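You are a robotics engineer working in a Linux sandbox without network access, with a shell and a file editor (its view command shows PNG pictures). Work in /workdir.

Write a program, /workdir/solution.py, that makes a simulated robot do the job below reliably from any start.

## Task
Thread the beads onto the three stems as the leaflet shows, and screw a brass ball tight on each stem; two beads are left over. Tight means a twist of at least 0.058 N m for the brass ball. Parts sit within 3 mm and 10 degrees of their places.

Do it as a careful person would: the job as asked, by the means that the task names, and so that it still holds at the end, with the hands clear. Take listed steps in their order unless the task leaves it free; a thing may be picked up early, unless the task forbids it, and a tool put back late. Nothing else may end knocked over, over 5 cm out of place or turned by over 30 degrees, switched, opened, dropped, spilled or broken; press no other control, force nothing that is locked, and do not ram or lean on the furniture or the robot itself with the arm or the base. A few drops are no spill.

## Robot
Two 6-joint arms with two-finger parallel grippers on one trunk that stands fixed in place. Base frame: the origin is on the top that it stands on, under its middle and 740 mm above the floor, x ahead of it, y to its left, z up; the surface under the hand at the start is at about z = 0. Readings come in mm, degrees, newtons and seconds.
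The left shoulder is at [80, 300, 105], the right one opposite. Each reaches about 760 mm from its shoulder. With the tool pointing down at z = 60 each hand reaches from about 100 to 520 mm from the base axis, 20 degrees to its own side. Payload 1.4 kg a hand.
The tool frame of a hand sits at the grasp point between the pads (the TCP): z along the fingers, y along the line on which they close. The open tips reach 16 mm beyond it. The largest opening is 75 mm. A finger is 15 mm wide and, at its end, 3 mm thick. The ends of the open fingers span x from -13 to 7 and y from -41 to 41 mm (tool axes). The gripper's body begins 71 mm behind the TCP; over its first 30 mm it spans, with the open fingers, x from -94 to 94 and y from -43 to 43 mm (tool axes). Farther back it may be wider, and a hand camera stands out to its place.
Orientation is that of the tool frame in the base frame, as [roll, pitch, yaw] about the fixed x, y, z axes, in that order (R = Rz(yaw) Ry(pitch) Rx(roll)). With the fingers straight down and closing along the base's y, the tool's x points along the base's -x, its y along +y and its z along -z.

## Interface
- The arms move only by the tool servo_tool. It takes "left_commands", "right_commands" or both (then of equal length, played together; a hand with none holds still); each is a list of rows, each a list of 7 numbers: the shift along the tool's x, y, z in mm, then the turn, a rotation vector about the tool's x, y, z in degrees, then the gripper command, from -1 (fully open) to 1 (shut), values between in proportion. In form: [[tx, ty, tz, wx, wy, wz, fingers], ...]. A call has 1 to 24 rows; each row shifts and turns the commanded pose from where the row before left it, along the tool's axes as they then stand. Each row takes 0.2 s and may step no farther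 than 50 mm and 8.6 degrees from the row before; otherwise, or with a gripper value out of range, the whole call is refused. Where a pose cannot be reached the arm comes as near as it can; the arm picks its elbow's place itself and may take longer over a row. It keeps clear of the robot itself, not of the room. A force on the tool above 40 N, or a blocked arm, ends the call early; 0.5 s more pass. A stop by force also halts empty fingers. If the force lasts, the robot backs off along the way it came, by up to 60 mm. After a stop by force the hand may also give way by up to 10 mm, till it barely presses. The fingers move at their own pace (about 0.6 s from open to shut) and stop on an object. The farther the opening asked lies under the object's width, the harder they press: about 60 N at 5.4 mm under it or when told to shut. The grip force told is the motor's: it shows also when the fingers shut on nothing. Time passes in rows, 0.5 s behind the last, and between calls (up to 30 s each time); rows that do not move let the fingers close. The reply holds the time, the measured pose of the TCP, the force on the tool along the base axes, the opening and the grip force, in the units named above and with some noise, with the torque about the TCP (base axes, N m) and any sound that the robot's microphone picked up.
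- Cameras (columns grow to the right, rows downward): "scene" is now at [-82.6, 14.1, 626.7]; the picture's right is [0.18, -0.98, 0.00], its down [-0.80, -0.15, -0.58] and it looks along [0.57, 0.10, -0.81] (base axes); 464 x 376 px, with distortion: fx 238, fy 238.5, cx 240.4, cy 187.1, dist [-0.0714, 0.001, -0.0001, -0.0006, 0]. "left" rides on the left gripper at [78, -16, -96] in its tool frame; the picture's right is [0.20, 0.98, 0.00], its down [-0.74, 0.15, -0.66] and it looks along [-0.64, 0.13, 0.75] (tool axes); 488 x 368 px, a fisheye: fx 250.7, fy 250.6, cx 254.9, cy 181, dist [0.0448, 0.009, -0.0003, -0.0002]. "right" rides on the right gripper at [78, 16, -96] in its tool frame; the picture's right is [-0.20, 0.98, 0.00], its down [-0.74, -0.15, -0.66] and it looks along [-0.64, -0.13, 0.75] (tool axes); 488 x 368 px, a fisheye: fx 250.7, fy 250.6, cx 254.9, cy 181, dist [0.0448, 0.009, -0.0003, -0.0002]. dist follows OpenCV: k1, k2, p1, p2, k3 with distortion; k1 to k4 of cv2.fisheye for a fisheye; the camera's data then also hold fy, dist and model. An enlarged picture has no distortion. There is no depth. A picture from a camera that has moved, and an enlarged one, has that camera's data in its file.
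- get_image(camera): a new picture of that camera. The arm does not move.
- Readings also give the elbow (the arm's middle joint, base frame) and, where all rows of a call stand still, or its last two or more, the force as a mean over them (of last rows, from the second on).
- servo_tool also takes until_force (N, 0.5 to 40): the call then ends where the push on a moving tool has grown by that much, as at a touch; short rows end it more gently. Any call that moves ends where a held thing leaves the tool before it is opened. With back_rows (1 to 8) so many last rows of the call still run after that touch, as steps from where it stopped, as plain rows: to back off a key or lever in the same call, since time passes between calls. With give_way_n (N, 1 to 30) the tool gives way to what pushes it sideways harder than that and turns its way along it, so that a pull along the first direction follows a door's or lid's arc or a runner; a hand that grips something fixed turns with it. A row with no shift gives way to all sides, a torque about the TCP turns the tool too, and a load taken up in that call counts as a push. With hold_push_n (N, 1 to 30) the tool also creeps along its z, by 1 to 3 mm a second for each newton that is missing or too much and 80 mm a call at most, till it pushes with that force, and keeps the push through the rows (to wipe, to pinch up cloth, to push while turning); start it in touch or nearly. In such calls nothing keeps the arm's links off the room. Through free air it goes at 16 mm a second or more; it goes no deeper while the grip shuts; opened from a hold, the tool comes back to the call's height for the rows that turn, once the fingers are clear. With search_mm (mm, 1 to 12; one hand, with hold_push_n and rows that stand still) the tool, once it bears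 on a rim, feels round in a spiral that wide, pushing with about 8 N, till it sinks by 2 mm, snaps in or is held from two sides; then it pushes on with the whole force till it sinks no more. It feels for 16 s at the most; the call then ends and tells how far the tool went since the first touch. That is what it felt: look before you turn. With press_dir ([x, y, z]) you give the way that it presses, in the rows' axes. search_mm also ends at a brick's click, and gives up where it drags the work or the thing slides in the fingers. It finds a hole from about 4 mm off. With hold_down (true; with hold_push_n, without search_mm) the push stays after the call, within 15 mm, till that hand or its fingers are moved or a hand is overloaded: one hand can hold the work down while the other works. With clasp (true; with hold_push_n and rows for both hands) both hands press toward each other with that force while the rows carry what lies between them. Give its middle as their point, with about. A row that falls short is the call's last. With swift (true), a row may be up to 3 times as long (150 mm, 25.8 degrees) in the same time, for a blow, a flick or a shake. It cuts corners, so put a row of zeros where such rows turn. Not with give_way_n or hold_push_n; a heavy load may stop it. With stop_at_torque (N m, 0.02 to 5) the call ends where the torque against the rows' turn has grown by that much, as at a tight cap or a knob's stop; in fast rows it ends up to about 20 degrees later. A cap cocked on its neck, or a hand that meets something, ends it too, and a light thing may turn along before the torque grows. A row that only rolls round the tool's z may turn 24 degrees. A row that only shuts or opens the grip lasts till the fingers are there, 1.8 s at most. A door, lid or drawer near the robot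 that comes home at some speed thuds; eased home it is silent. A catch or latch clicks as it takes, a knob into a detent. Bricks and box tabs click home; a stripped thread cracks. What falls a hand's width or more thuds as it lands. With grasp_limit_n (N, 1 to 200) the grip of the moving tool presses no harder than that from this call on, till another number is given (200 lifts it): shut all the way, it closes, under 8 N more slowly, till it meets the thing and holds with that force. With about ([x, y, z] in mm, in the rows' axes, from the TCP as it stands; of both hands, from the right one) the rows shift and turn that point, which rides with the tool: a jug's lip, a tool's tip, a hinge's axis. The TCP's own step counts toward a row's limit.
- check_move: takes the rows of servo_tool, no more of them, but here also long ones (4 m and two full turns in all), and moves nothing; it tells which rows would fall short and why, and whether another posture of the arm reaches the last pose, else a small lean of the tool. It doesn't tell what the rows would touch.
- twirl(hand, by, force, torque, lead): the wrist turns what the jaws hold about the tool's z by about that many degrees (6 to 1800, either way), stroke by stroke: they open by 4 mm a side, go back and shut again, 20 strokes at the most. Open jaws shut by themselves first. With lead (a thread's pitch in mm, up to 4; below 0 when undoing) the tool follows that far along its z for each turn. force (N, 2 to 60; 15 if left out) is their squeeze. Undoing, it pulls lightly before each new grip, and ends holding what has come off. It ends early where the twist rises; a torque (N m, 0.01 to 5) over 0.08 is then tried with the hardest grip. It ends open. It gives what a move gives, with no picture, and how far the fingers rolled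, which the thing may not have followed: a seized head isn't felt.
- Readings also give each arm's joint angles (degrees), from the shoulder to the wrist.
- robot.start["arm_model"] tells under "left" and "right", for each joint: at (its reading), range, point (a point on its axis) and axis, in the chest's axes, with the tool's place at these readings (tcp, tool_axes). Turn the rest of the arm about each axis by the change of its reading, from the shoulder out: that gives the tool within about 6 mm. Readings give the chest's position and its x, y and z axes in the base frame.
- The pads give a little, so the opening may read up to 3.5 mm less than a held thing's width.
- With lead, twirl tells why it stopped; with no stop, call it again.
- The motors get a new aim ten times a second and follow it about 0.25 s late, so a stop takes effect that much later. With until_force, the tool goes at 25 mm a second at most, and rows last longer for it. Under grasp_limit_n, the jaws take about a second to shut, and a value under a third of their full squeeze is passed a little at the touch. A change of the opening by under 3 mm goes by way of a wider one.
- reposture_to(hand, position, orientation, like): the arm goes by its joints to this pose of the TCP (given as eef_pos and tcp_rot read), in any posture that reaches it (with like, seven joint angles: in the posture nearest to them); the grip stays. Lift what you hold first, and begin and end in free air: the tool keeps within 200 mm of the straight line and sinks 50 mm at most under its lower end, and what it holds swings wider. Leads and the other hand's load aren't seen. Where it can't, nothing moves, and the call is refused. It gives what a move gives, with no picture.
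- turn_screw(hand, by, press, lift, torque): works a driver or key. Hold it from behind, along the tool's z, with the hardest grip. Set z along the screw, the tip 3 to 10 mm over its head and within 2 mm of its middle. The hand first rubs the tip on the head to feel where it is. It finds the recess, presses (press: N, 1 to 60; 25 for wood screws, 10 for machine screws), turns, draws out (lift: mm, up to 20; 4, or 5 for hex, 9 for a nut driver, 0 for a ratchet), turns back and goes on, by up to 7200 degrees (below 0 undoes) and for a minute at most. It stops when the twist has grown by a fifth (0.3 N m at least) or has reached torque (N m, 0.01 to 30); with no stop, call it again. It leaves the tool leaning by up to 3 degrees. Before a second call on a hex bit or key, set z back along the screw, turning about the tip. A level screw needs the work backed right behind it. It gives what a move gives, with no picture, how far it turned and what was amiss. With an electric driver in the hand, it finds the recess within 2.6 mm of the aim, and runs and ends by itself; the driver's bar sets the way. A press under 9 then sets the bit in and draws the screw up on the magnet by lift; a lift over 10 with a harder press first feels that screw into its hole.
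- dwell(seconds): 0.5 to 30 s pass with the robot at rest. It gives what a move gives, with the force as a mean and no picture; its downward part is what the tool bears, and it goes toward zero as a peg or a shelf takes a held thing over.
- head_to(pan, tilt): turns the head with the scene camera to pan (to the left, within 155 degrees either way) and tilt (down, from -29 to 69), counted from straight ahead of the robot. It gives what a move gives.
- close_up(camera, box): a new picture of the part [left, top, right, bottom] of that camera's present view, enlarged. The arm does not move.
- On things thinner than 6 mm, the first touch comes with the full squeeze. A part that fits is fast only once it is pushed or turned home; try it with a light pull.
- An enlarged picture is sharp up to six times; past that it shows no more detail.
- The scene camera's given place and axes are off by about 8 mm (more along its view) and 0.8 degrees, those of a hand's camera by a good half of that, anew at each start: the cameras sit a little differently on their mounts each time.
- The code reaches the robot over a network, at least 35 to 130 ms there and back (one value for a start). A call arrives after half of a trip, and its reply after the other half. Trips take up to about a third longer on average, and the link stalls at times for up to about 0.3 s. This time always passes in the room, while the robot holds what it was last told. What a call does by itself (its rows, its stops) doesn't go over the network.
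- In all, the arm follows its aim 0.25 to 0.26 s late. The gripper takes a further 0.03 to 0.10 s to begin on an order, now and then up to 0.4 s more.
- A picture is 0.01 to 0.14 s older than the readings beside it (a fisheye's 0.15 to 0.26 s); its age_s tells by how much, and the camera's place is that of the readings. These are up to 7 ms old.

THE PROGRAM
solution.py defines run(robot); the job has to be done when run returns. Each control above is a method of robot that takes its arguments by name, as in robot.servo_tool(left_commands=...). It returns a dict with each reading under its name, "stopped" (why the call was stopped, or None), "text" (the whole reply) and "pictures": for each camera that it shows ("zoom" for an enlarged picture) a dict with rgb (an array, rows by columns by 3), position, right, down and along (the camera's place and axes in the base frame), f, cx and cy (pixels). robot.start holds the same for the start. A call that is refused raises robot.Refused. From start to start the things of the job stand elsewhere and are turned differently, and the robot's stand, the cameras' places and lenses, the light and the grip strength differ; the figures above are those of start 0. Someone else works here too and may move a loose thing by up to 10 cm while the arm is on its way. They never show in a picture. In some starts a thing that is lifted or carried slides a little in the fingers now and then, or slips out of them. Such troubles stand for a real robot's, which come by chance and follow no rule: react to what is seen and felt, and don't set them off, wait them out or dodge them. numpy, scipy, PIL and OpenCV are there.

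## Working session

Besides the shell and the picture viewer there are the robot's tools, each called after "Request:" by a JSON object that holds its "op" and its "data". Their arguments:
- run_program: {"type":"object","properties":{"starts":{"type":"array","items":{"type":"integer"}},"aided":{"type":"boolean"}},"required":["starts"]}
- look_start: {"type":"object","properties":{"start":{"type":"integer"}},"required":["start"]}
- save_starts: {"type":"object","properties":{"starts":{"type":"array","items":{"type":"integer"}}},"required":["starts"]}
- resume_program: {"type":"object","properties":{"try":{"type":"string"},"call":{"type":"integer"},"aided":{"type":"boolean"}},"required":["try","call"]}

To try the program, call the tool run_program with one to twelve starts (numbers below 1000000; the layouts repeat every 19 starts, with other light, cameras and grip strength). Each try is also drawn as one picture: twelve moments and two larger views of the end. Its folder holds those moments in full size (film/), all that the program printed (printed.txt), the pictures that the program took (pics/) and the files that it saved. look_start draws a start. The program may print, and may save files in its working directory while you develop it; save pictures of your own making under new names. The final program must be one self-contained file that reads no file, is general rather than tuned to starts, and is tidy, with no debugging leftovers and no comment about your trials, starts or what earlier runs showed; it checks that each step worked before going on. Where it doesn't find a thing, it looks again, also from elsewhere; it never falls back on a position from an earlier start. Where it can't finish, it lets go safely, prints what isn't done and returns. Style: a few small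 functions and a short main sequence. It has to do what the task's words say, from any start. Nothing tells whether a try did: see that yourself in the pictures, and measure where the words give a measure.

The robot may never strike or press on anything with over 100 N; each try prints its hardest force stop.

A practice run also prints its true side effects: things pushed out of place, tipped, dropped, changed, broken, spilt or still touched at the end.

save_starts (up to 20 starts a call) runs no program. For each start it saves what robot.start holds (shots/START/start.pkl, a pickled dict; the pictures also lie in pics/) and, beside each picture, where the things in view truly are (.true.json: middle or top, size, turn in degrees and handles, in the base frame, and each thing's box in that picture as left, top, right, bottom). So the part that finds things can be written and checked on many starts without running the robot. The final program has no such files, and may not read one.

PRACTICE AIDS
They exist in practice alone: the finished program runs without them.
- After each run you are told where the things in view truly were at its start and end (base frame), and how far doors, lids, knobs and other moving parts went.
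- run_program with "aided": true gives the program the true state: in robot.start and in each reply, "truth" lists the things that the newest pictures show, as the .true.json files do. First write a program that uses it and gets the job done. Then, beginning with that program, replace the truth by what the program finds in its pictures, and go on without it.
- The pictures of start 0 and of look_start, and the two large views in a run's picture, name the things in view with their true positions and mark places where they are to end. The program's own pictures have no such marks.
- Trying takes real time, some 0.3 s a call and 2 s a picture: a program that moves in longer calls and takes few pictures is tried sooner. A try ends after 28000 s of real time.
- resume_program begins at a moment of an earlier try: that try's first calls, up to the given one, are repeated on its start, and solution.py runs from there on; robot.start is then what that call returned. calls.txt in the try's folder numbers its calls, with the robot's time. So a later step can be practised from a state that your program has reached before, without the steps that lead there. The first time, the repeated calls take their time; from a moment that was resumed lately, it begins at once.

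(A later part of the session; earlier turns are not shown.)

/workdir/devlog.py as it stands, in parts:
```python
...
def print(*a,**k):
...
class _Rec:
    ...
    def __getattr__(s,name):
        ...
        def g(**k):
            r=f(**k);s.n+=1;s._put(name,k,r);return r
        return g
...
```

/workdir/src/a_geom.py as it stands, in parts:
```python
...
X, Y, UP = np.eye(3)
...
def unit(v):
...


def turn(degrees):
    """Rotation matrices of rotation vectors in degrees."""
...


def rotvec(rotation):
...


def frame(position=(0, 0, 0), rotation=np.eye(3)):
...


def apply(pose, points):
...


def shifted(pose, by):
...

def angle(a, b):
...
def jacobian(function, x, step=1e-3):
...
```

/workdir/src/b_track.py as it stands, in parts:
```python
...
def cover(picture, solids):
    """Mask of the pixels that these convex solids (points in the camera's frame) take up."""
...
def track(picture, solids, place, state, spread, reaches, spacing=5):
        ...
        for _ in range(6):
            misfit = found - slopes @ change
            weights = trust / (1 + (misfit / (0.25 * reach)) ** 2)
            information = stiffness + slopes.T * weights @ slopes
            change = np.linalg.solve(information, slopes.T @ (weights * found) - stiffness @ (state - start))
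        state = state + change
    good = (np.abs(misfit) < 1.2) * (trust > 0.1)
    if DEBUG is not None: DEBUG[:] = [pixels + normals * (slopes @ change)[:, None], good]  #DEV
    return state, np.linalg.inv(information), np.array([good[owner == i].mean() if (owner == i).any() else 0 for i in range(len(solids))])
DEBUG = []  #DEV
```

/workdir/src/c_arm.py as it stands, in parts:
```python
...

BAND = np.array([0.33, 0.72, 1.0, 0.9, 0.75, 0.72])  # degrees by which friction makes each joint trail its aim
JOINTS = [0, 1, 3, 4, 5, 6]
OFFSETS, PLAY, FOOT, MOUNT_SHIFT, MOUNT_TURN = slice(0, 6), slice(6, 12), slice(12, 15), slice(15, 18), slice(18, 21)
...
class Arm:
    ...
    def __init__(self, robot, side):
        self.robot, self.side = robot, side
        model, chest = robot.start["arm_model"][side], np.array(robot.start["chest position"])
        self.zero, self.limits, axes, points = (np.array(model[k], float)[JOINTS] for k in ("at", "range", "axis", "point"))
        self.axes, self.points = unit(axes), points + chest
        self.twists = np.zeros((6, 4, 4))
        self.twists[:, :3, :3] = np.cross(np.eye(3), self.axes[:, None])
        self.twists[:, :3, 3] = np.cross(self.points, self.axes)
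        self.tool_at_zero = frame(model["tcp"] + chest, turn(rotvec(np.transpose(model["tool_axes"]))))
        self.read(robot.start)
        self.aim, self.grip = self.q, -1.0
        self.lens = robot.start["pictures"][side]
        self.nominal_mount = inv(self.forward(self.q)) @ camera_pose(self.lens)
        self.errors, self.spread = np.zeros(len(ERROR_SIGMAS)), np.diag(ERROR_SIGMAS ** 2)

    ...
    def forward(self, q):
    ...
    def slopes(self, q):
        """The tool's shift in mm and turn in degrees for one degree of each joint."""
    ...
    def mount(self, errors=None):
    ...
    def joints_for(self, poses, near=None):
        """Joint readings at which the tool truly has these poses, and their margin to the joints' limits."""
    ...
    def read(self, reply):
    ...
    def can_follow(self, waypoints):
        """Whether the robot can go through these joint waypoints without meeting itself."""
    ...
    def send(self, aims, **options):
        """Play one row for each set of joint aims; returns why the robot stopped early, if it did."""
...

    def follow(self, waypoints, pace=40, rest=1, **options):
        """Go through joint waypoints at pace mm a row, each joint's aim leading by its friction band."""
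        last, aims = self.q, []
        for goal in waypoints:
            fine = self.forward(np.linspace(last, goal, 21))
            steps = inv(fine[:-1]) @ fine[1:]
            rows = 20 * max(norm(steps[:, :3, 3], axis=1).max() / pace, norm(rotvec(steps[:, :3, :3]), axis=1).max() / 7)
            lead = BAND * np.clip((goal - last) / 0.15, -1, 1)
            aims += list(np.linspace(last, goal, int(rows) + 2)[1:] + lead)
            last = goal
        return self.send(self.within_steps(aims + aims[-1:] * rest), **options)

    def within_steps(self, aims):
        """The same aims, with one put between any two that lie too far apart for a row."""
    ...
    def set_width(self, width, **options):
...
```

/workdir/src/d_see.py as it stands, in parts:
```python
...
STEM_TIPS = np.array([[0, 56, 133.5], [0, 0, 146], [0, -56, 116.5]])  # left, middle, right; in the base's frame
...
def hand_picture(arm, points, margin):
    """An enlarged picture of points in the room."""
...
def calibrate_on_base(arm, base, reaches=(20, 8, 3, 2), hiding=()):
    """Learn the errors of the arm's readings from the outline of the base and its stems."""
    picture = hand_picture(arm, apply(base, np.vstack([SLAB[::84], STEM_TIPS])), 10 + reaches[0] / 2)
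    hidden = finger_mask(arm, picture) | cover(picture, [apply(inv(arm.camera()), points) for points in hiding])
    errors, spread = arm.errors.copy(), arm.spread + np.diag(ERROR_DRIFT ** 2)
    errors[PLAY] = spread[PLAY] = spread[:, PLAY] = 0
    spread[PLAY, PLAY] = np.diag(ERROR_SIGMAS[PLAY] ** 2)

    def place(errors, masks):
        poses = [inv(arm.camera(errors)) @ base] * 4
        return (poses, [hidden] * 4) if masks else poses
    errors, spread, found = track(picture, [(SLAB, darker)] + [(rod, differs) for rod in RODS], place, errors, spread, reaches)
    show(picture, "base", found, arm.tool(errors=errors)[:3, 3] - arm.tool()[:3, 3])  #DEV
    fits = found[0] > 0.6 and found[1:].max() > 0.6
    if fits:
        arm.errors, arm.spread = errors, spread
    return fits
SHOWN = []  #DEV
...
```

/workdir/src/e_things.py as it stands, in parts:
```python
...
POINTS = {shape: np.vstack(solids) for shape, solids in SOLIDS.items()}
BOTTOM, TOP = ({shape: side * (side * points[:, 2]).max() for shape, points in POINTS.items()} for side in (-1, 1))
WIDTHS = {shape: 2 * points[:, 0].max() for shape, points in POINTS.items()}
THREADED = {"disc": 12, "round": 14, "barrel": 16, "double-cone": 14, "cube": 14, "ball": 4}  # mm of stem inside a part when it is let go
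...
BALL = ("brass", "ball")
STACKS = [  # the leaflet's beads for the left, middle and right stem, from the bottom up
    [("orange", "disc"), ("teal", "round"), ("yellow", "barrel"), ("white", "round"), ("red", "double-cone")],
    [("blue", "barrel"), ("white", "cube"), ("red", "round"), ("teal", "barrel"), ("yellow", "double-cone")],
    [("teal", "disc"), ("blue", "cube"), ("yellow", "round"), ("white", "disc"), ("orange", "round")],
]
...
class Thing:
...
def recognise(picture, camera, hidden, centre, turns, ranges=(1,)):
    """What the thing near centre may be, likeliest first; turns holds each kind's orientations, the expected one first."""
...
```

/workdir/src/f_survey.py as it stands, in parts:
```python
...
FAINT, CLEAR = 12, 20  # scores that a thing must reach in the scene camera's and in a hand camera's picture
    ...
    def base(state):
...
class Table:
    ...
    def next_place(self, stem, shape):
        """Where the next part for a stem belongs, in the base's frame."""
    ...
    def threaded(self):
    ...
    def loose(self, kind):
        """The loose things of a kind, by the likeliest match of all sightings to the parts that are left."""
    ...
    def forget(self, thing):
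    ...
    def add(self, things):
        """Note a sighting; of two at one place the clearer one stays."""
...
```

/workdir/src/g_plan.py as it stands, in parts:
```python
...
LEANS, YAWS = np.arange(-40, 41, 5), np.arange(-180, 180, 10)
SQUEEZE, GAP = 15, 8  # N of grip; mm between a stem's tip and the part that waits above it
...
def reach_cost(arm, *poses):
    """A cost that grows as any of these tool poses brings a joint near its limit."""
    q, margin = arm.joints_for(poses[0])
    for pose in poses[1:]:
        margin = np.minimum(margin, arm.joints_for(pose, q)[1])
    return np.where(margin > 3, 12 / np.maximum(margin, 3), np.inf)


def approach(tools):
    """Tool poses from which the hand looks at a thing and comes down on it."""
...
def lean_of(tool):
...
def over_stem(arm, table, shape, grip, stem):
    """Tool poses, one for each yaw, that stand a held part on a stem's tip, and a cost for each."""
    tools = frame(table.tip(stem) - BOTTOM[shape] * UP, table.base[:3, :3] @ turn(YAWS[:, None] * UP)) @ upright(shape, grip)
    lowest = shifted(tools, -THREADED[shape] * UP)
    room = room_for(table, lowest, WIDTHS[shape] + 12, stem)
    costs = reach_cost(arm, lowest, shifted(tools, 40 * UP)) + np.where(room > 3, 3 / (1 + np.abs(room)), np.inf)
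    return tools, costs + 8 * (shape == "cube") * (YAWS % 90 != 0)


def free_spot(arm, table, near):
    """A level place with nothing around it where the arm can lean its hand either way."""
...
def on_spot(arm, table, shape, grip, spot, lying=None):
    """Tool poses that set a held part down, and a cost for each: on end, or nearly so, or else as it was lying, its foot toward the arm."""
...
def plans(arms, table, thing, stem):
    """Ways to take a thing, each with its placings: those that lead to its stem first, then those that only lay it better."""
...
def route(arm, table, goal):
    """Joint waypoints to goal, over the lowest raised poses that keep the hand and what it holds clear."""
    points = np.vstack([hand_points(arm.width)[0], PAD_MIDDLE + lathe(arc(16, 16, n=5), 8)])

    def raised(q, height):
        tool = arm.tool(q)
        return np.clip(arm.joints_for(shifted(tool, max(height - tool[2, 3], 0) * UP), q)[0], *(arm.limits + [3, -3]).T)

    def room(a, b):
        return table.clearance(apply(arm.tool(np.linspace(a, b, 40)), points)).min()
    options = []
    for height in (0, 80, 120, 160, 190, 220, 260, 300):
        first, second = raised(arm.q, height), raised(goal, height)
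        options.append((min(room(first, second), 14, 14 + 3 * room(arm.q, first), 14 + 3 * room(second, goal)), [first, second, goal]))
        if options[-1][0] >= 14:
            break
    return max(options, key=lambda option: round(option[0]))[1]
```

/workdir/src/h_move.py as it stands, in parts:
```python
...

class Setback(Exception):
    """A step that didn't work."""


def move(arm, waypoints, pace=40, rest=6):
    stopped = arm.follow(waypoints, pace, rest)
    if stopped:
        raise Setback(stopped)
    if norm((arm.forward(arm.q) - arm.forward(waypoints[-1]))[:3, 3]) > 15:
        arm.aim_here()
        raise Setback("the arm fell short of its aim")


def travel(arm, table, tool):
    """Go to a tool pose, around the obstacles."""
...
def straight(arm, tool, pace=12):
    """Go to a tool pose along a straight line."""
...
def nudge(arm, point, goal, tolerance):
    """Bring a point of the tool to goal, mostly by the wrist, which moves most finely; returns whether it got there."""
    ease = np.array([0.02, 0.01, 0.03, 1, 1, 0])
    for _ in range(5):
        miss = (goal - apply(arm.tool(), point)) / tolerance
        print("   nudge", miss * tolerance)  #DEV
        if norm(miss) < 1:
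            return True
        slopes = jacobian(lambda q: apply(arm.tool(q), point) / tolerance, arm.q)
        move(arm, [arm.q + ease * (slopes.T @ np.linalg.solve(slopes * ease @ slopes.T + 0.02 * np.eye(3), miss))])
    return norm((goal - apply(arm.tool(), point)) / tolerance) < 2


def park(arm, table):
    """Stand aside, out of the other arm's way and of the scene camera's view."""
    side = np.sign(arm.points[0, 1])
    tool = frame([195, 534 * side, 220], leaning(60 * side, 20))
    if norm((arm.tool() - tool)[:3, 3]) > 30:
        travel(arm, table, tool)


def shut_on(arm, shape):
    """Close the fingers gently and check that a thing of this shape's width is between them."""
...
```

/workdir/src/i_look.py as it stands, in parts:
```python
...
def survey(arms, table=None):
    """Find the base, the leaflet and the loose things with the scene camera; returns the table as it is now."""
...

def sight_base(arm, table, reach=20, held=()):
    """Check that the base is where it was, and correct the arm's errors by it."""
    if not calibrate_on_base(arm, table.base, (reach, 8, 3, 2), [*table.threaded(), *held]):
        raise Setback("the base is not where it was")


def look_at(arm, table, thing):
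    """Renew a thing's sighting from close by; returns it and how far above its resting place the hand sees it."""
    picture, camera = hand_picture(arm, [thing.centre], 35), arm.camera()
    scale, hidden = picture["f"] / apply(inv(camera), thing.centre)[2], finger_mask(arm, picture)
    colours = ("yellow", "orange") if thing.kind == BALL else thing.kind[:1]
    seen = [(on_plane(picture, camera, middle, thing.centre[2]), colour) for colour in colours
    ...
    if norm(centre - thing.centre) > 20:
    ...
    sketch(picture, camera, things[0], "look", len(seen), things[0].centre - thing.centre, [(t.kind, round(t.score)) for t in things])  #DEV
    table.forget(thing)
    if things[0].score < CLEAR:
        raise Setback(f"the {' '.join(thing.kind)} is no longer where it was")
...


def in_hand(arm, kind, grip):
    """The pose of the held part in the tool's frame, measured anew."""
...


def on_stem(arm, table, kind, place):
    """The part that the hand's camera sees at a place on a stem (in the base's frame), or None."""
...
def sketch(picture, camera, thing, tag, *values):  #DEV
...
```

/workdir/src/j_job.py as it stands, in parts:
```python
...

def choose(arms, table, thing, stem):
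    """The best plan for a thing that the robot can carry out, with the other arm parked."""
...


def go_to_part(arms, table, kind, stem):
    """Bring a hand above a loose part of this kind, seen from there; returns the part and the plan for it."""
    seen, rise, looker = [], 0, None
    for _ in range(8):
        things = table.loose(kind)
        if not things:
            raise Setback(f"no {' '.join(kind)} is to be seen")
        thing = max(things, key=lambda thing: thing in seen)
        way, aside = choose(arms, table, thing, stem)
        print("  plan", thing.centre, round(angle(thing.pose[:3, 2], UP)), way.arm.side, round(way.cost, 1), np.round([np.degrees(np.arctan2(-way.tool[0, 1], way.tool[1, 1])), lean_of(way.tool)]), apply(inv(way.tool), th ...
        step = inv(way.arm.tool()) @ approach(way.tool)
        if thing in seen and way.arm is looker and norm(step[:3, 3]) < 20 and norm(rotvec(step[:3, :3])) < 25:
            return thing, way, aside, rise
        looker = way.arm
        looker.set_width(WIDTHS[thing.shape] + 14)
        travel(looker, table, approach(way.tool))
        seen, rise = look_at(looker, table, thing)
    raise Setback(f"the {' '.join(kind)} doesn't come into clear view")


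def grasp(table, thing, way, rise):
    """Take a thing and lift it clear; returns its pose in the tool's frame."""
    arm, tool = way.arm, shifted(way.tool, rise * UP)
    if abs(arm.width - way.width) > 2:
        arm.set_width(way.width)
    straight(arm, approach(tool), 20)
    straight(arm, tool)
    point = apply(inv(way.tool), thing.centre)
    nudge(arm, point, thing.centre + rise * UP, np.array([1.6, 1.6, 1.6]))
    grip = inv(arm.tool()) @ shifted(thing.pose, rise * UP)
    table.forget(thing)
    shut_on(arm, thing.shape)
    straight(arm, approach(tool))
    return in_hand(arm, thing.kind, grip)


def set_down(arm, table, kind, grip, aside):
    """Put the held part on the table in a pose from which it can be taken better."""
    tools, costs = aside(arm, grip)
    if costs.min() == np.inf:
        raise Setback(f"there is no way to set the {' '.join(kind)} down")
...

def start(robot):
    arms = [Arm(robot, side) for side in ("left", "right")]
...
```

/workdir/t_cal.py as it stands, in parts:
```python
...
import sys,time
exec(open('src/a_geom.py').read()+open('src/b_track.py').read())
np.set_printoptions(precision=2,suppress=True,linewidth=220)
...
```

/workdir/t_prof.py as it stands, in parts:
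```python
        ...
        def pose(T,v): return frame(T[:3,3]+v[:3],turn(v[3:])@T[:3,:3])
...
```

View /workdir/v/a.png

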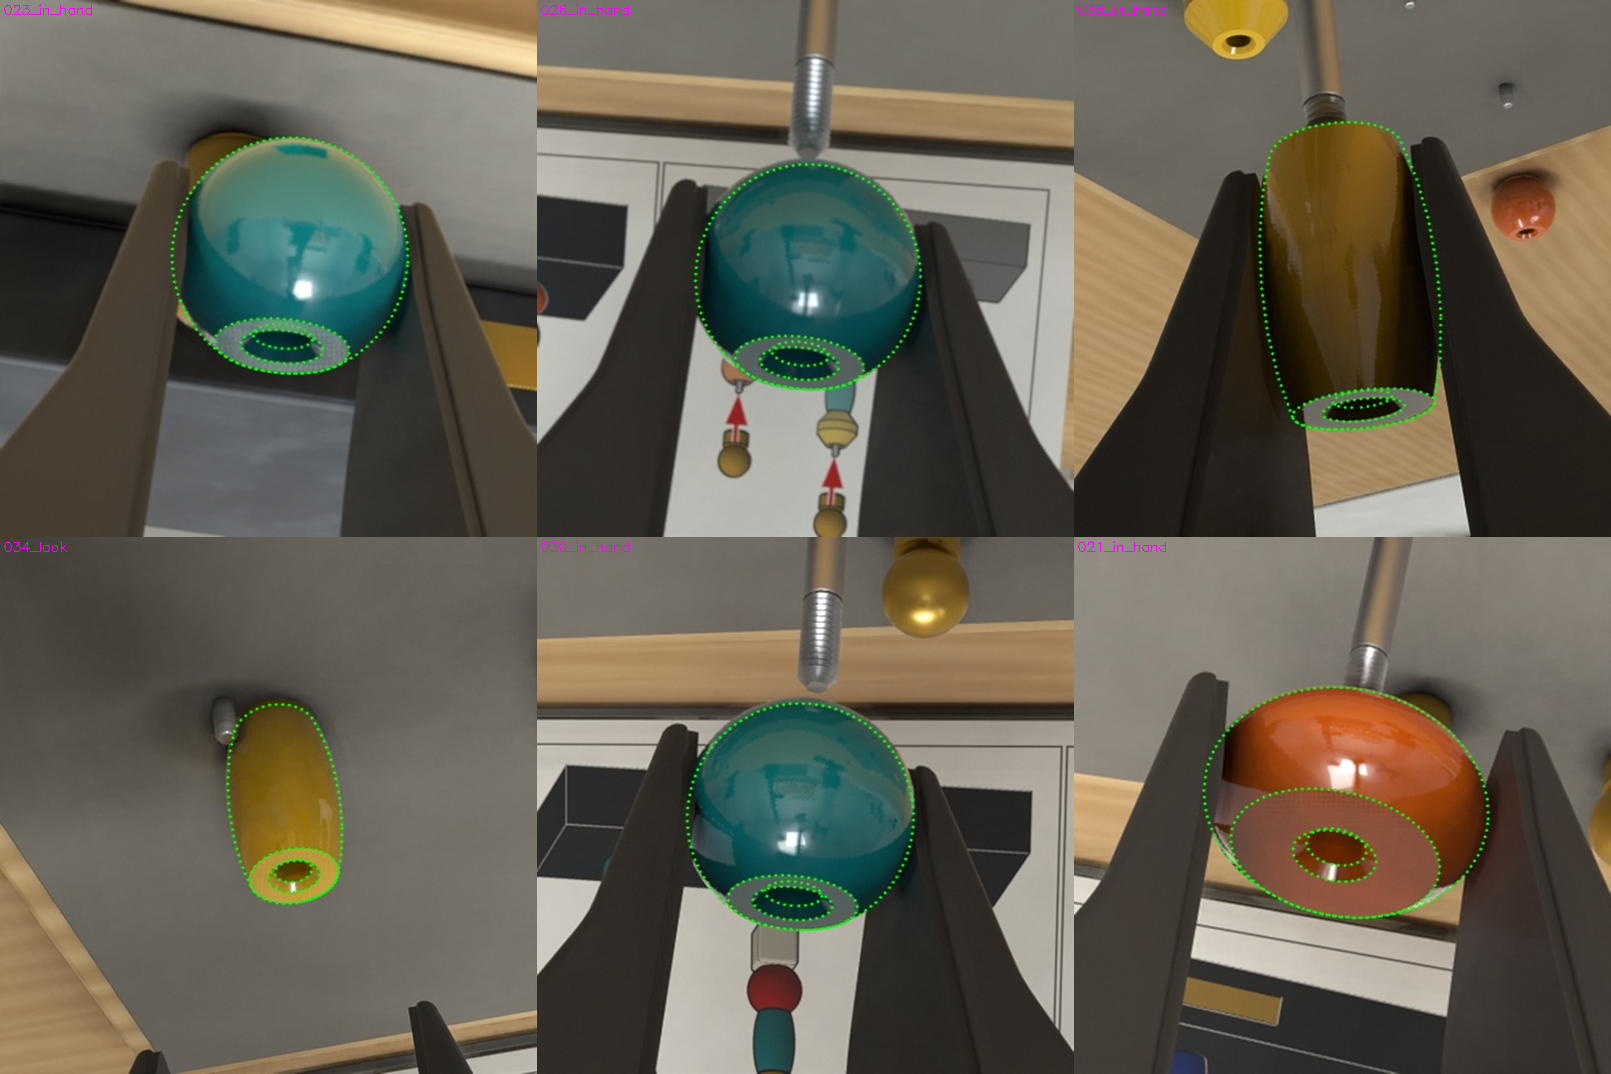

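```bash
cd /workdir; python3 - <<'E'
def sub(f,a,b):
    s=open(f).read();assert a in s,(f,a);open(f,'w').write(s.replace(a,b))
f='src/c_arm.py'
sub(f,'''BAND = np.array([0.33, 0.72, 1.0, 0.9, 0.75, 0.72])  # degrees by which friction makes each joint trail its aim
''','''BAND = np.array([0.36, 0, 0.96, 0.85, 0.68, 0.67])  # degrees by which friction makes each joint trail its aim
BAND_BY_REACH, SAG_BY_REACH = np.array([[0, 1.02, 0, 0, 0, 0], [0, 0.14, 0.18, 0, 0, 0]]) / 300  # the same for each mm of reach
''')
sub(f,"self.aim, self.grip = self.q, -1.0","self.aim, self.grip, self.held = self.q, -1.0, None")
sub(f,'''    def follow(self,''','''    def reach(self, tools):
        return norm((tools @ [0, 0, -100, 1])[..., :2] - self.points[0, :2], axis=-1)

    def lead(self, q, way):
        """How far the aims must lie ahead of the joints at q to move them this way (from -1 to 1)."""
        reach = self.reach(self.forward(q))
        return (BAND + reach * BAND_BY_REACH) * way - reach * SAG_BY_REACH

    def creep(self, step):
        """A small step of the joints; a joint that already pulls that way keeps its lead, which is just enough."""
        lag, lead = self.aim - self.q, self.lead(self.q, np.sign(step))
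        lead = np.where(lag * np.sign(step) > 0.7 * np.abs(lead), lag, 0.85 * lead)
        return self.send(self.within_steps([np.where(np.abs(step) > 0.05, self.q + step + lead, self.aim)] * 4))

    def follow(self,''')
sub(f,"            lead = BAND * np.clip((goal - last) / 0.15, -1, 1)\n","            lead = self.lead(goal, np.clip((goal - last) * len(waypoints) / 0.2, -1, 1))\n")
f='src/h_move.py'
sub(f,'[:3, 3]) > 15:','[:3, 3]) > (12 if rest else 35):')
sub(f,'''        move(arm, [arm.q + ease * (slopes.T @ np.linalg.solve(slopes * ease @ slopes.T + 0.02 * np.eye(3), miss))])
''','''        stopped = arm.creep(ease * (slopes.T @ np.linalg.solve(slopes * ease @ slopes.T + 0.02 * np.eye(3), miss)))
        if stopped:
            raise Setback(stopped)
''')
sub(f,'''def park(''','''def lower(arm, point, height):
    """Lower a point of the tool by the shoulder alone, which keeps it in line, until it is there or something bears it."""
    def step():
        return (height - apply(arm.tool(), point)[2]) / arm.slopes(arm.q)[2, 1] * SHOULDER
    stopped = arm.follow([arm.q + step()], pace=4, rest=3)
    for _ in range(2):
        print("   lowered", apply(arm.tool(), point)[2] - height, (arm.aim - arm.q - arm.lead(arm.q, 1))[1])  #DEV
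        if not stopped and step()[1] > 0.2 and (arm.aim - arm.q - arm.lead(arm.q, 1))[1] < 0.8:
            stopped = arm.creep(step())
    if stopped:
        raise Setback(stopped)


def park(''')
sub(f,'''class Setback''','''SHOULDER = np.eye(6)[1]


class Setback''')
f='src/g_plan.py'
sub(f,"return np.where(margin > 3, 12 / np.maximum(margin, 3), np.inf)","return np.where(margin > 3, 12 / np.maximum(margin, 3) + (arm.reach(poses[0]) / 350) ** 2, np.inf)")
sub(f,'''    return tools, costs + 8 * (shape == "cube") * (YAWS % 90 != 0)''','''    endwise = np.abs(tools[:, :3, 1] @ table.base[:3, 0])  # the camera sees the base best from its long side
    return tools, costs + 3 * endwise ** 4 + 3 * (shape == "cube") * (YAWS % 90 != 0)''')
sub(f,'''        options.append((min(room(first, second), 14, 14 + 3 * room(arm.q, first), 14 + 3 * room(second, goal)), [first, second, goal]))''',
'''        options.append((min(room(first, second), 14) + min(room(arm.q, first), 0) + min(room(second, goal), 0), [first, second, goal]))''')
f='src/b_track.py'
sub(f,"[good[owner == i].mean() if (owner == i).any() else 0 for i in range(len(solids))]","[good[owner == i].mean() if (owner == i).sum() > 20 else np.nan for i in range(len(solids))]")
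f='src/d_see.py'
sub(f,"    fits = found[0] > 0.6 and found[1:].max() > 0.6\n","    fits = found[0] > (0.45 if (found[1:] > 0.6).any() else 0.7) and not (found[1:] < 0.25).any()\n")
f='src/j_job.py'
s=open(f).read()
a=s.index("def go_to_part");b=s.index("def start(")
s=s[:a]+'''def go_to_part(arms, table, kind, stem):
    """Bring a hand above a loose part of this kind, seen from there; returns the part and the plan for it."""
    seen, rise, looker = [], 0, None
    for _ in range(8):
        things = table.loose(kind)
        if not things:
            raise Setback(f"no {' '.join(kind)} is to be seen")
        thing = max(things, key=lambda thing: thing in seen)
        way, aside = choose([looker] if thing in seen else arms, arms, table, thing, stem)
        print("  plan", thing.centre, round(angle(thing.pose[:3, 2], UP)), way.arm.side, round(way.cost, 1), np.round([np.degrees(np.arctan2(-way.tool[0, 1], way.tool[1, 1])), lean_of(way.tool)]), apply(inv(way.tool), thing.centre), way.width, bool(aside))  #DEV
        looker = way.arm
        step = inv(looker.tool()) @ approach(way.tool)
        if thing in seen and norm(step[:3, 3]) < 20 and norm(rotvec(step[:3, :3])) < 25:
            return thing, way, aside, rise
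        looker.set_width(WIDTHS[thing.shape] + 14)
        travel(looker, table, approach(way.tool))
        seen, rise = look_at(looker, table, thing)
    raise Setback(f"the {' '.join(kind)} doesn't come into clear view")


def come_down(arm, tool, point, tolerance):
    """Go down to a tool pose near the table, the last millimetres slowly."""
    straight(arm, shifted(tool, 5 * UP))
    nudge(arm, point, apply(tool, point) + 5 * UP, np.array([tolerance, tolerance, 4]))
    nudge(arm, point, apply(tool, point), np.array([tolerance, tolerance, 1]))


def grasp(table, thing, way, rise):
    """Take a thing and lift it clear."""
    arm, tool = way.arm, shifted(way.tool, rise * UP)
    if abs(arm.width - way.width) > 2:
        arm.set_width(way.width)
    if norm((arm.tool() - approach(tool))[:3, 3]) > 6:
        straight(arm, approach(tool), 20)
    come_down(arm, tool, apply(inv(way.tool), thing.centre), 1.6)
    arm.held = Thing(thing.kind, inv(arm.tool()) @ shifted(thing.pose, rise * UP))
    table.forget(thing)
    shut_on(arm, thing.shape)
    straight(arm, approach(tool))
    look_in_hand(arm)


def let_go(arm, spare):
    arm.set_width(WIDTHS[arm.held.shape] + spare)
    arm.held = None


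def set_down(arm, table, aside):
    """Put the held part on the table in a pose from which it can be taken better."""
    held = arm.held
    tools, costs = aside(arm, held.pose)
    for tool in tools[np.argsort(costs)[:np.isfinite(costs).sum()]]:
        if can_reach(arm, table, tool):
            travel(arm, table, approach(tool))
            come_down(arm, tool, held.centre, 5)
            let_go(arm, 10)
            straight(arm, approach(tool))
            return table.add([Thing(held.kind, tool @ held.pose, CLEAR)])
    raise Setback(f"there is no way to set the {' '.join(held.kind)} down")


def mouth(arm):
    """The lower end of the held part's hole, in the tool's frame."""
    return apply(arm.held.pose, BOTTOM[arm.held.shape] * np.sign((arm.tool() @ arm.held.pose)[2, 2]) * UP)


def line_up(arm, table, stem):
    """Bring the held part's hole just above a stem's tip, so that the shoulder's arc leads onto it."""
    tip, name = table.tip(stem), " ".join(arm.held.kind)
    for gap in (STEM_TIPS[:, 2].max() + 20 - tip[2], GAP, GAP, GAP):
        tools, costs = over_stem(arm, table, arm.held.shape, arm.held.pose, stem)
        if costs.min() == np.inf:
            raise Setback(f"the {name} lies askew in the fingers")
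        turning = norm(rotvec(tools[:, :3, :3] @ arm.tool()[:3, :3].T), axis=1)
        tool = shifted(tools[np.argmin(costs + turning / (400 if gap > GAP else 20))], gap * UP)
        print("  hover", gap, np.round([np.degrees(np.arctan2(-tool[0, 1], tool[1, 1])), lean_of(tool)]))  #DEV
        travel(arm, table, tool) if gap > GAP else straight(arm, tool)
        sight_base(arm, table)
        if gap > GAP:
            continue
        look_in_hand(arm)
        point = mouth(arm)
        at, arc_way = apply(arm.tool(), point), jacobian(lambda q: apply(arm.tool(q), point), arm.q)[:, 1]
        goal = tip - 1.5 * UP + arc_way * (at[2] - tip[2] + 1.5) / arc_way[2]
        print("   tilt", round(angle((arm.tool() @ arm.held.pose)[:3, 2], UP), 1), "gap", round(at[2] - tip[2], 1))  #DEV
        if abs((arm.tool() @ arm.held.pose)[2, 2]) > 0.995 and norm(goal - at) < 6 and nudge(arm, point, goal, np.array([0.6, 0.6, 20])):
            return
    raise Setback(f"the {name} can't be lined up with its stem")


def thread(arm, table, stem):
    """Lower the held part over a stem."""
    tip, depth = table.tip(stem), THREADED[arm.held.shape]
    for _ in range(3):
        line_up(arm, table, stem)
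        lower(arm, mouth(arm), tip[2] - depth)
        look_in_hand(arm)
        miss = apply(arm.tool(), mouth(arm)) - tip
        print("   threaded", miss, round(angle((arm.tool() @ arm.held.pose)[:3, 2], UP), 1))  #DEV
        if norm(miss[:2]) < 4 and miss[2] < -0.65 * depth and abs((arm.tool() @ arm.held.pose)[2, 2]) > 0.96:
            return
        straight(arm, shifted(arm.tool(), (GAP + 8 - miss[2]) * UP), 6)
    raise Setback(f"the {' '.join(arm.held.kind)} doesn't go onto its stem")


def fetch(arms, table, kind, stem):
    """Take a part so that it can go onto a stem, by way of the table if it lies badly; returns the arm that holds it."""
    for _ in range(4):
        thing, way, aside, rise = go_to_part(arms, table, kind, stem)
        grasp(table, thing, way, rise)
        if not aside:
            return way.arm
        set_down(way.arm, table, aside)
    raise Setback(f"the {' '.join(kind)} won't stand on end")


def put_on_stem(arms, table, kind, stem):
    arm = fetch(arms, table, kind, stem)
    thread(arm, table, stem)
    if kind == BALL: return arm  #DEV
    let_go(arm, 12)
    straight(arm, shifted(arm.tool(), 35 * UP))
    place = table.next_place(stem, kind[1])
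    thing = on_stem(arm, table, kind, place)
    if not thing:
        raise Setback(f"the {' '.join(kind)} is not on its stem")
    table.stacks[stem].append(Thing(kind, frame(place[:3, 3], (inv(table.base) @ thing.pose)[:3, :3])))


def recover(arms, table):
    """Lift the hands clear, see how things stand, and put down what is still held."""
    for arm in arms:
        if arm.held and arm.width < WIDTHS[arm.held.shape] - 6:
            let_go(arm, 14)
        if arm.tool()[2, 3] < 170:
            straight(arm, shifted(arm.tool(), 30 * UP))
    survey(arms, table)
    for arm in arms:
        if arm.held:
            spot, shape = free_spot(arm, table, table.base[:3, 3]), arm.held.shape
            set_down(arm, table, lambda arm, grip: on_spot(arm, table, shape, grip, spot))


'''+s[b:]
a=s.index("def choose");b=s.index("def go_to_part")
s=s[:a]+'''def can_reach(arm, table, tool):
    """Whether the arm can come down to a tool pose without meeting the robot itself."""
    above, down = arm.joints_for(np.array([approach(tool), tool]))[0]
    return arm.can_follow([*route(arm, table, above), down])


def choose(takers, arms, table, thing, stem):
    """The best plan for a thing that one of the takers can carry out, with the other arm parked."""
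    for way, aside in plans(takers, table, thing, stem):
        park(arms[way.arm is arms[0]], table)
        if can_reach(way.arm, table, way.tool):
            return way, aside
    raise Setback(f"there is no way to take the {' '.join(thing.kind)}")


'''+s[b:]
open(f,'w').write(s)
f='src/i_look.py'
s=open(f).read()
a=s.index("def in_hand");b=s.index("def on_stem")
s=s[:a]+'''def look_in_hand(arm):
    """Measure anew how the held part lies in the tool's frame."""
    held = arm.held
    picture, camera = hand_picture(arm, [apply(arm.tool(), held.centre)], 24), arm.mount()
    near = int(camera[1, 3] > 0)
    hidden = cv2.dilate(cover(picture, [apply(inv(camera), solids(arm.width)[near]) for solids in (fingertips, finger_roots)]), np.ones((7, 7)))
    turns = turn(np.outer((0, -12, 12, -25, 25, -40, 40), Y)) @ held.pose[:3, :3]
    thing = recognise(picture, camera, hidden, held.centre * [1, 0, 1], {held.kind: turns}, (0.96, 1, 1.04))[0]
    thing = CHECK(arm, thing, "hand")  #DEV
    sketch(picture, camera, thing, "in hand", round(thing.score), thing.centre, "moved", thing.centre - held.centre, round(angle(thing.pose[:3, 2], held.pose[:3, 2]), 1))  #DEV
    if thing.score < CLEAR:
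        raise Setback(f"the {' '.join(held.kind)} is not to be seen between the fingers")
    arm.held = thing


'''+s[b:]
s=s.replace('''def sight_base(arm, table, reach=20, held=()):
    """Check that the base is where it was, and correct the arm's errors by it."""
    if not calibrate_on_base(arm, table.base, (reach, 8, 3, 2), [*table.threaded(), *held]):
        raise Setback("the base is not where it was")
''','''def sight_base(arm, table):
    """Check that the base is where it was, and correct the arm's errors by it."""
    hiding = table.threaded() + ([apply(arm.tool() @ arm.held.pose, 1.15 * POINTS[arm.held.shape])] if arm.held else [])
    if not any(calibrate_on_base(arm, table.base, reaches, hiding) for reaches in ((16, 8, 3, 2), (6, 3, 2), (30, 12, 6, 3, 2))):
        raise Setback("the base is not where it was")
''')
s=s.replace('''    table.forget(thing)
    if things[0].score''','''    things[0] = CHECK(arm, things[0], "look")  #DEV
    table.forget(thing)
    if things[0].score''')
s+='''def CHECK(arm, thing, what): return thing  #DEV
'''
open(f,'w').write(s)
E
cat > dev/state.py <<'E'
import pickle,base64
def dump_state(arms,table,tag,**extra):
    d=dict(n=REC.n,arms=[{**{k:getattr(a,k) for k in ('errors','spread','aim','grip','q','width')},'held':a.held and (a.held.kind,a.held.pose)} for a in arms],
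        table={k:getattr(table,k) for k in ('base','board','leaflet','eye')},stacks=[[(t.kind,t.pose) for t in s] for s in table.stacks],
        sightings=[[(t.kind,t.pose,t.score) for t in s] for s in table.sightings],**extra)
    import os;os.makedirs('states',exist_ok=True);pickle.dump(d,open(f'states/{tag}.pkl','wb'));print('STATE',tag,'call',REC.n)
W={};USE_TRUTH=False
def true_place(kind,near):
    tb=W['table'];b=W['base0'][:3,3];B=np.array([min((315,265),key=lambda x:abs(x-b[0])),min((55,5,-45,-95,-145),key=lambda y:abs(y-b[1])),0.])
    T=[apply(W['base0'],np.array(t['centre'])-B+3.5*UP*(kind==BALL)) for t in REC.truth if t['name'].startswith(' '.join(kind))]
    T=[t for t in T if norm(t-near)<20]
    return T[0] if T else None
def CHECK(arm,thing,what):
    W.setdefault('base0',W['table'].base)
    F=arm.tool() if what=='hand' else np.eye(4);at=apply(F,thing.centre);t=true_place(thing.kind,at);way=unit(at-arm.camera()[:3,3])
    pickle.dump(dict(what=what,n=REC.n,side=arm.side,kind=thing.kind,pose=thing.pose,score=thing.score,truth=t,tool=arm.tool(),errors=arm.errors,width=arm.width,prior=arm.held and arm.held.pose,shown=len(SHOWN)),open('looks.pkl','ab'))
    if t is None: return thing
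    d=(t-at)@way;print('   TRUE',what,thing.kind,'depth',round(d,1),'across',t-at-d*way)
    if USE_TRUTH and what=='hand' and at[2]>110: thing.pose=shifted(thing.pose,F[:3,:3].T@way*d)
    return thing
E
sed -i "s/r=f(\*\*k);s.n+=1;/r=f(**k);s.n+=1;s.truth=r.get('truth',[]);/" devlog.py
cat > dev/m1.py <<'E'
USE_TRUTH=True
def run(robot):
    arms,table=start(robot);fails=0;W['table']=table
    for n,(stem,kind) in enumerate([(s,k) for s in range(3) for k in STACKS[s]]+[(2,BALL)]):
        for attempt in range(3):
            print('STEP',n,kind,stem,'t',max(arms[0].reply['time'],arms[1].reply['time']));dump_state(arms,table,f'{n}_{attempt}')
            try:
                if attempt: recover(arms,table)
                r=put_on_stem(arms,table,kind,stem);break
            except Setback as why:
                print('SETBACK',why);_b.print(n,'setback',str(why)[:70]);fails+=1
        else: return
        if fails>7: return
    dump_state(arms,table,'ball')
E
python3 build.py dev/state.py dev/m1.py
```

```text
1345 lines
```

Request:
{"op": "run_program", "data": {"starts": [0,1,3,11], "aided": true}}

```text
start 0: the program ran to its end; ended at 366 s after 236 calls; force stops 0; side effects: none; picture: runs/020_start0/film.png
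truly, at the start (base frame, mm): orange disc bead middle [255.0, 145.0, 18.0], turned -90.0 degrees; teal round bead middle [179.0, -167.0, 9.0], turned 103.0 degrees; yellow barrel bead middle [449.0, -285.0, 25.0], turned 148.0 degrees; white round bead middle [398.0, -245.0, 21.0], turned -123.0 degrees; red double-cone bead middle [294.0, 108.0, 22.0], turned -169.0 degrees; blue barrel bead middle [308.0, -180.0, 25.0], turned -90.0 degrees; white cube bead middle [312.0, 286.0, 8.0], turned 131.0 degrees; red round bead middle [231.0, 204.0, 21.0], turned -177.0 degrees; teal barrel bead middle [225.0, -233.0, 25.0], turned 24.0 degrees; yellow double-cone bead middle [394.0, 156.0, 22.0], turned 9.0 degrees; teal disc bead middle [343.0, -275.0, 18.0], turned -115.0 degrees; blue cube bead middle [335.0, 176.0, 20.0], turned -101.0 degrees; yellow round bead middle [278.0, -237.0, 21.0], turned 23.0 degrees; white disc bead middle [361.0, -180.0, 18.0], turned -90.0 degrees; orange round bead middle [363.0, 241.0, 21.0], turned -86.0 degrees; brass ball middle [188.0, -47.0, 13.0], turned 0.0 degrees
truly, at the end (base frame, mm): orange disc bead middle [315.0, 11.0, 42.0], turned -121.0 degrees; teal round bead middle [314.0, 11.0, 56.0], turned 132.0 degrees; yellow barrel bead middle [315.0, 11.0, 77.0], turned 146.0 degrees; white round bead middle [315.0, 11.0, 98.0], turned -127.0 degrees; red double-cone bead middle [315.0, 11.0, 117.0], turned 163.0 degrees; blue barrel bead middle [154.0, -25.0, 13.0], turned -111.0 degrees; white cube bead middle [312.0, 286.0, 8.0], turned 131.0 degrees; red round bead middle [231.0, 204.0, 21.0], turned -177.0 degrees; teal barrel bead middle [225.0, -233.0, 25.0], turned 23.0 degrees; yellow double-cone bead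 middle [394.0, 156.0, 22.0], turned 9.0 degrees; teal disc bead middle [343.0, -275.0, 18.0], turned -115.0 degrees; blue cube bead middle [335.0, 176.0, 20.0], turned -101.0 degrees; yellow round bead middle [278.0, -237.0, 21.0], turned 23.0 degrees; white disc bead middle [361.0, -180.0, 18.0], turned -90.0 degrees; orange round bead middle [363.0, 241.0, 21.0], turned -86.0 degrees; brass ball middle [188.0, -47.0, 13.0], turned 0.0 degrees
5 setback the blue barrel lies askew in the fingers
5 setback the blue barrel is no longer where it was
5 setback no blue barrel is to be seen
real s 409 09:00:02

start 1: the program ran to its end; ended at 1134 s after 695 calls; force stops 0; side effects: stems ball is still touched; picture: runs/020_start1/film.png
truly, at the start (base frame, mm): orange disc bead middle [255.0, 245.0, 18.0], turned -90.0 degrees; teal round bead middle [206.0, 8.0, 9.0], turned 123.0 degrees; yellow barrel bead middle [368.0, -184.0, 25.0], turned -73.0 degrees; white round bead middle [361.0, -135.0, 21.0], turned -90.0 degrees; red double-cone bead middle [308.0, 190.0, 22.0], turned -90.0 degrees; blue barrel bead middle [308.0, -80.0, 25.0], turned -90.0 degrees; white cube bead middle [314.0, 367.0, 8.0], turned -169.0 degrees; red round bead middle [243.0, 384.0, 9.0], turned 101.0 degrees; teal barrel bead middle [233.0, -130.0, 25.0], turned -11.0 degrees; yellow double-cone bead middle [389.0, 217.0, 22.0], turned 89.0 degrees; teal disc bead middle [308.0, -190.0, 18.0], turned -90.0 degrees; blue cube bead middle [286.0, 283.0, 20.0], turned -142.0 degrees; yellow round bead middle [308.0, -135.0, 21.0], turned -90.0 degrees; white disc bead middle [361.0, -80.0, 18.0], turned -90.0 degrees; orange round bead middle [388.0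, 378.0, 9.0], turned 18.0 degrees; brass ball middle [254.0, 8.0, 25.0], turned -6.0 degrees
truly, at the end (base frame, mm): orange disc bead middle [316.0, 111.0, 42.0], turned -142.0 degrees; red double-cone bead middle [315.0, 112.0, 117.0], turned -101.0 degrees; white cube bead middle [315.0, 54.0, 69.0], turned -89.0 degrees; red round bead middle [315.0, 54.0, 86.0], turned 80.0 degrees; yellow double-cone bead middle [315.0, 55.0, 129.0], turned 48.0 degrees; blue cube bead middle [315.0, -2.0, 55.0], turned 179.0 degrees; orange round bead middle [315.0, -1.0, 100.0], turned -12.0 degrees; brass ball middle [315.0, -1.0, 126.0], turned -128.0 degrees; brass ball middle [387.0, 50.0, 25.0], turned 73.0 degrees; three-stem base middle [315.0, 55.0, 79.0], turned -90.0 degrees; bead threading board middle [350.0, 55.0, 9.0], turned -90.0 degrees; red barrel bead middle [255.0, -190.0, 25.0], turned -90.0 degrees; teal double-cone bead middle [255.0, 190.0, 22.0], turned -90.0 degrees; bead ornament leaflet middle [606.0, -29.0, 133.0], turned -90.0 degrees
6 setback there is no way to take the white cube
6 setback the white cube is no longer where it was
8 setback the teal barrel is no longer where it was
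11 setback the blue cube can't be lined up with its stem
11 setback the arm fell short of its aim
real s 1306 09:15:00

start 3: the program ran to its end; ended at 497 s after 325 calls; force stops 0; side effects: stems barrel yellow is still touched; picture: runs/020_start3/film.png
truly, at the start (base frame, mm): orange disc bead middle [212.0, 166.0, 11.0], turned 13.0 degrees; teal round bead middle [234.0, 18.0, 21.0], turned -49.0 degrees; yellow barrel bead middle [412.0, -173.0, 25.0], turned 54.0 degrees; white round bead middle [356.0, -119.0, 21.0], turned 6.0 degrees; red double-cone bead middle [315.0, 199.0, 22.0], turned -139.0 degrees; blue barrel bead middle [308.0, -80.0, 25.0], turned -90.0 degrees; white cube bead middle [272.0, 331.0, 20.0], turned 116.0 degrees; red round bead middle [176.0, 309.0, 9.0], turned 123.0 degrees; teal barrel bead middle [209.0, -127.0, 13.0], turned 110.0 degrees; yellow double-cone bead middle [402.0, 278.0, 22.0], turned 0.0 degrees; teal disc bead middle [308.0, -190.0, 18.0], turned -90.0 degrees; blue cube bead middle [308.0, 245.0, 20.0], turned -90.0 degrees; yellow round bead middle [273.0, -119.0, 21.0], turned 115.0 degrees; white disc bead middle [392.0, -14.0, 18.0], turned -41.0 degrees; orange round bead middle [396.0, 357.0, 9.0], turned 53.0 degrees; brass ball middle [446.0, 156.0, 25.0], turned -120.0 degrees
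truly, at the end (base frame, mm): orange disc bead middle [317.0, 111.0, 42.0], turned 151.0 degrees; teal round bead middle [316.0, 111.0, 56.0], turned -48.0 degrees; yellow barrel bead middle [322.0, 105.0, 150.0], turned 94.0 degrees; white round bead middle [357.0, -119.0, 21.0], turned 6.0 degrees; red double-cone bead middle [316.0, 199.0, 22.0], turned -139.0 degrees; blue barrel bead middle [309.0, -80.0, 25.0], turned -90.0 degrees; white cube bead middle [274.0, 331.0, 20.0], turned 116.0 degrees; red round bead middle [176.0, 309.0, 9.0], turned 123.0 degrees; teal barrel bead middle [209.0, -127.0, 13.0], turned 110.0 degrees; yellow double-cone bead middle [404.0, 278.0, 22.0], turned 0.0 degrees; teal disc bead middle [309.0, -190.0, 18.0], turned -90.0 degrees; blue cube bead middle [310.0, 245.0, 20.0], turned -90.0 degrees; yellow round bead middle [274.0, -119.0, 21.0], turned 115.0 degrees; white disc bead middle [393.0, -14.0, 18.0], turned -41.0 degrees; orange round bead middle [396.0, 357.0, 9.0], turned 53.0 degrees; brass ball middle [448.0, 155.0, 25.0], turned -119.0 degrees
0 setback stopped in row 11 (left hand): the held thing left the tool; the comma
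2 setback the yellow barrel can't be lined up with its stem
2 setback the yellow barrel can't be lined up with its stem
2 setback the yellow barrel can't be lined up with its stem
real s 603 09:03:17

start 11: the program ran to its end; ended at 213 s after 134 calls; force stops 0; side effects: stems barrel yellow is still touched; picture: runs/020_start11/film.png
truly, at the start (base frame, mm): orange disc bead middle [212.0, 96.0, 11.0], turned -68.0 degrees; teal round bead middle [230.0, -221.0, 21.0], turned -180.0 degrees; yellow barrel bead middle [405.0, -400.0, 8.0], turned -176.0 degrees; white round bead middle [439.0, -316.0, 21.0], turned -38.0 degrees; red double-cone bead middle [308.0, 40.0, 22.0], turned -90.0 degrees; blue barrel bead middle [308.0, -230.0, 25.0], turned -90.0 degrees; white cube bead middle [308.0, 150.0, 20.0], turned -90.0 degrees; red round bead middle [275.0, 192.0, 21.0], turned -49.0 degrees; teal barrel bead middle [255.0, -285.0, 25.0], turned -90.0 degrees; yellow double-cone bead middle [432.0, 87.0, 22.0], turned -92.0 degrees; teal disc bead middle [282.0, -398.0, 6.0], turned -75.0 degrees; blue cube bead middle [334.0, 103.0, 20.0], turned -94.0 degrees; yellow round bead middle [340.0, -291.0, 21.0], turned 156.0 degrees; white disc bead middle [420.0, -257.0, 18.0], turned 2.0 degrees; orange round bead middle [404.0, 141.0, 21.0], turned 60.0 degrees; brass ball middle [208.0, -97.0, 13.0], turned -152.0 degrees
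truly, at the end (base frame, mm): orange disc bead middle [315.0, -39.0, 42.0], turned 95.0 degrees; teal round bead middle [315.0, -38.0, 56.0], turned -126.0 degrees; yellow barrel bead middle [195.0, -545.0, 211.0], turned -142.0 degrees; white round bead middle [439.0, -316.0, 21.0], turned -38.0 degrees; red double-cone bead middle [308.0, 40.0, 22.0], turned -90.0 degrees; blue barrel bead middle [308.0, -230.0, 25.0], turned -90.0 degrees; white cube bead middle [308.0, 150.0, 20.0], turned -90.0 degrees; red round bead middle [275.0, 192.0, 21.0], turned -49.0 degrees; teal barrel bead middle [255.0, -285.0, 25.0], turned -90.0 degrees; yellow double-cone bead middle [432.0, 87.0, 22.0], turned -92.0 degrees; teal disc bead middle [282.0, -398.0, 6.0], turned -75.0 degrees; blue cube bead middle [334.0, 103.0, 20.0], turned -94.0 degrees; yellow round bead middle [340.0, -291.0, 21.0], turned 156.0 degrees; white disc bead middle [420.0, -257.0, 18.0], turned 2.0 degrees; orange round bead middle [404.0, 141.0, 21.0], turned 60.0 degrees; brass ball middle [208.0, -97.0, 13.0], turned -152.0 degrees
2 setback there is no way to set the yellow barrel down
2 setback there is no way to set the yellow barrel down
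2 setback there is no way to set the yellow barrel down
real s 261 08:57:35
```

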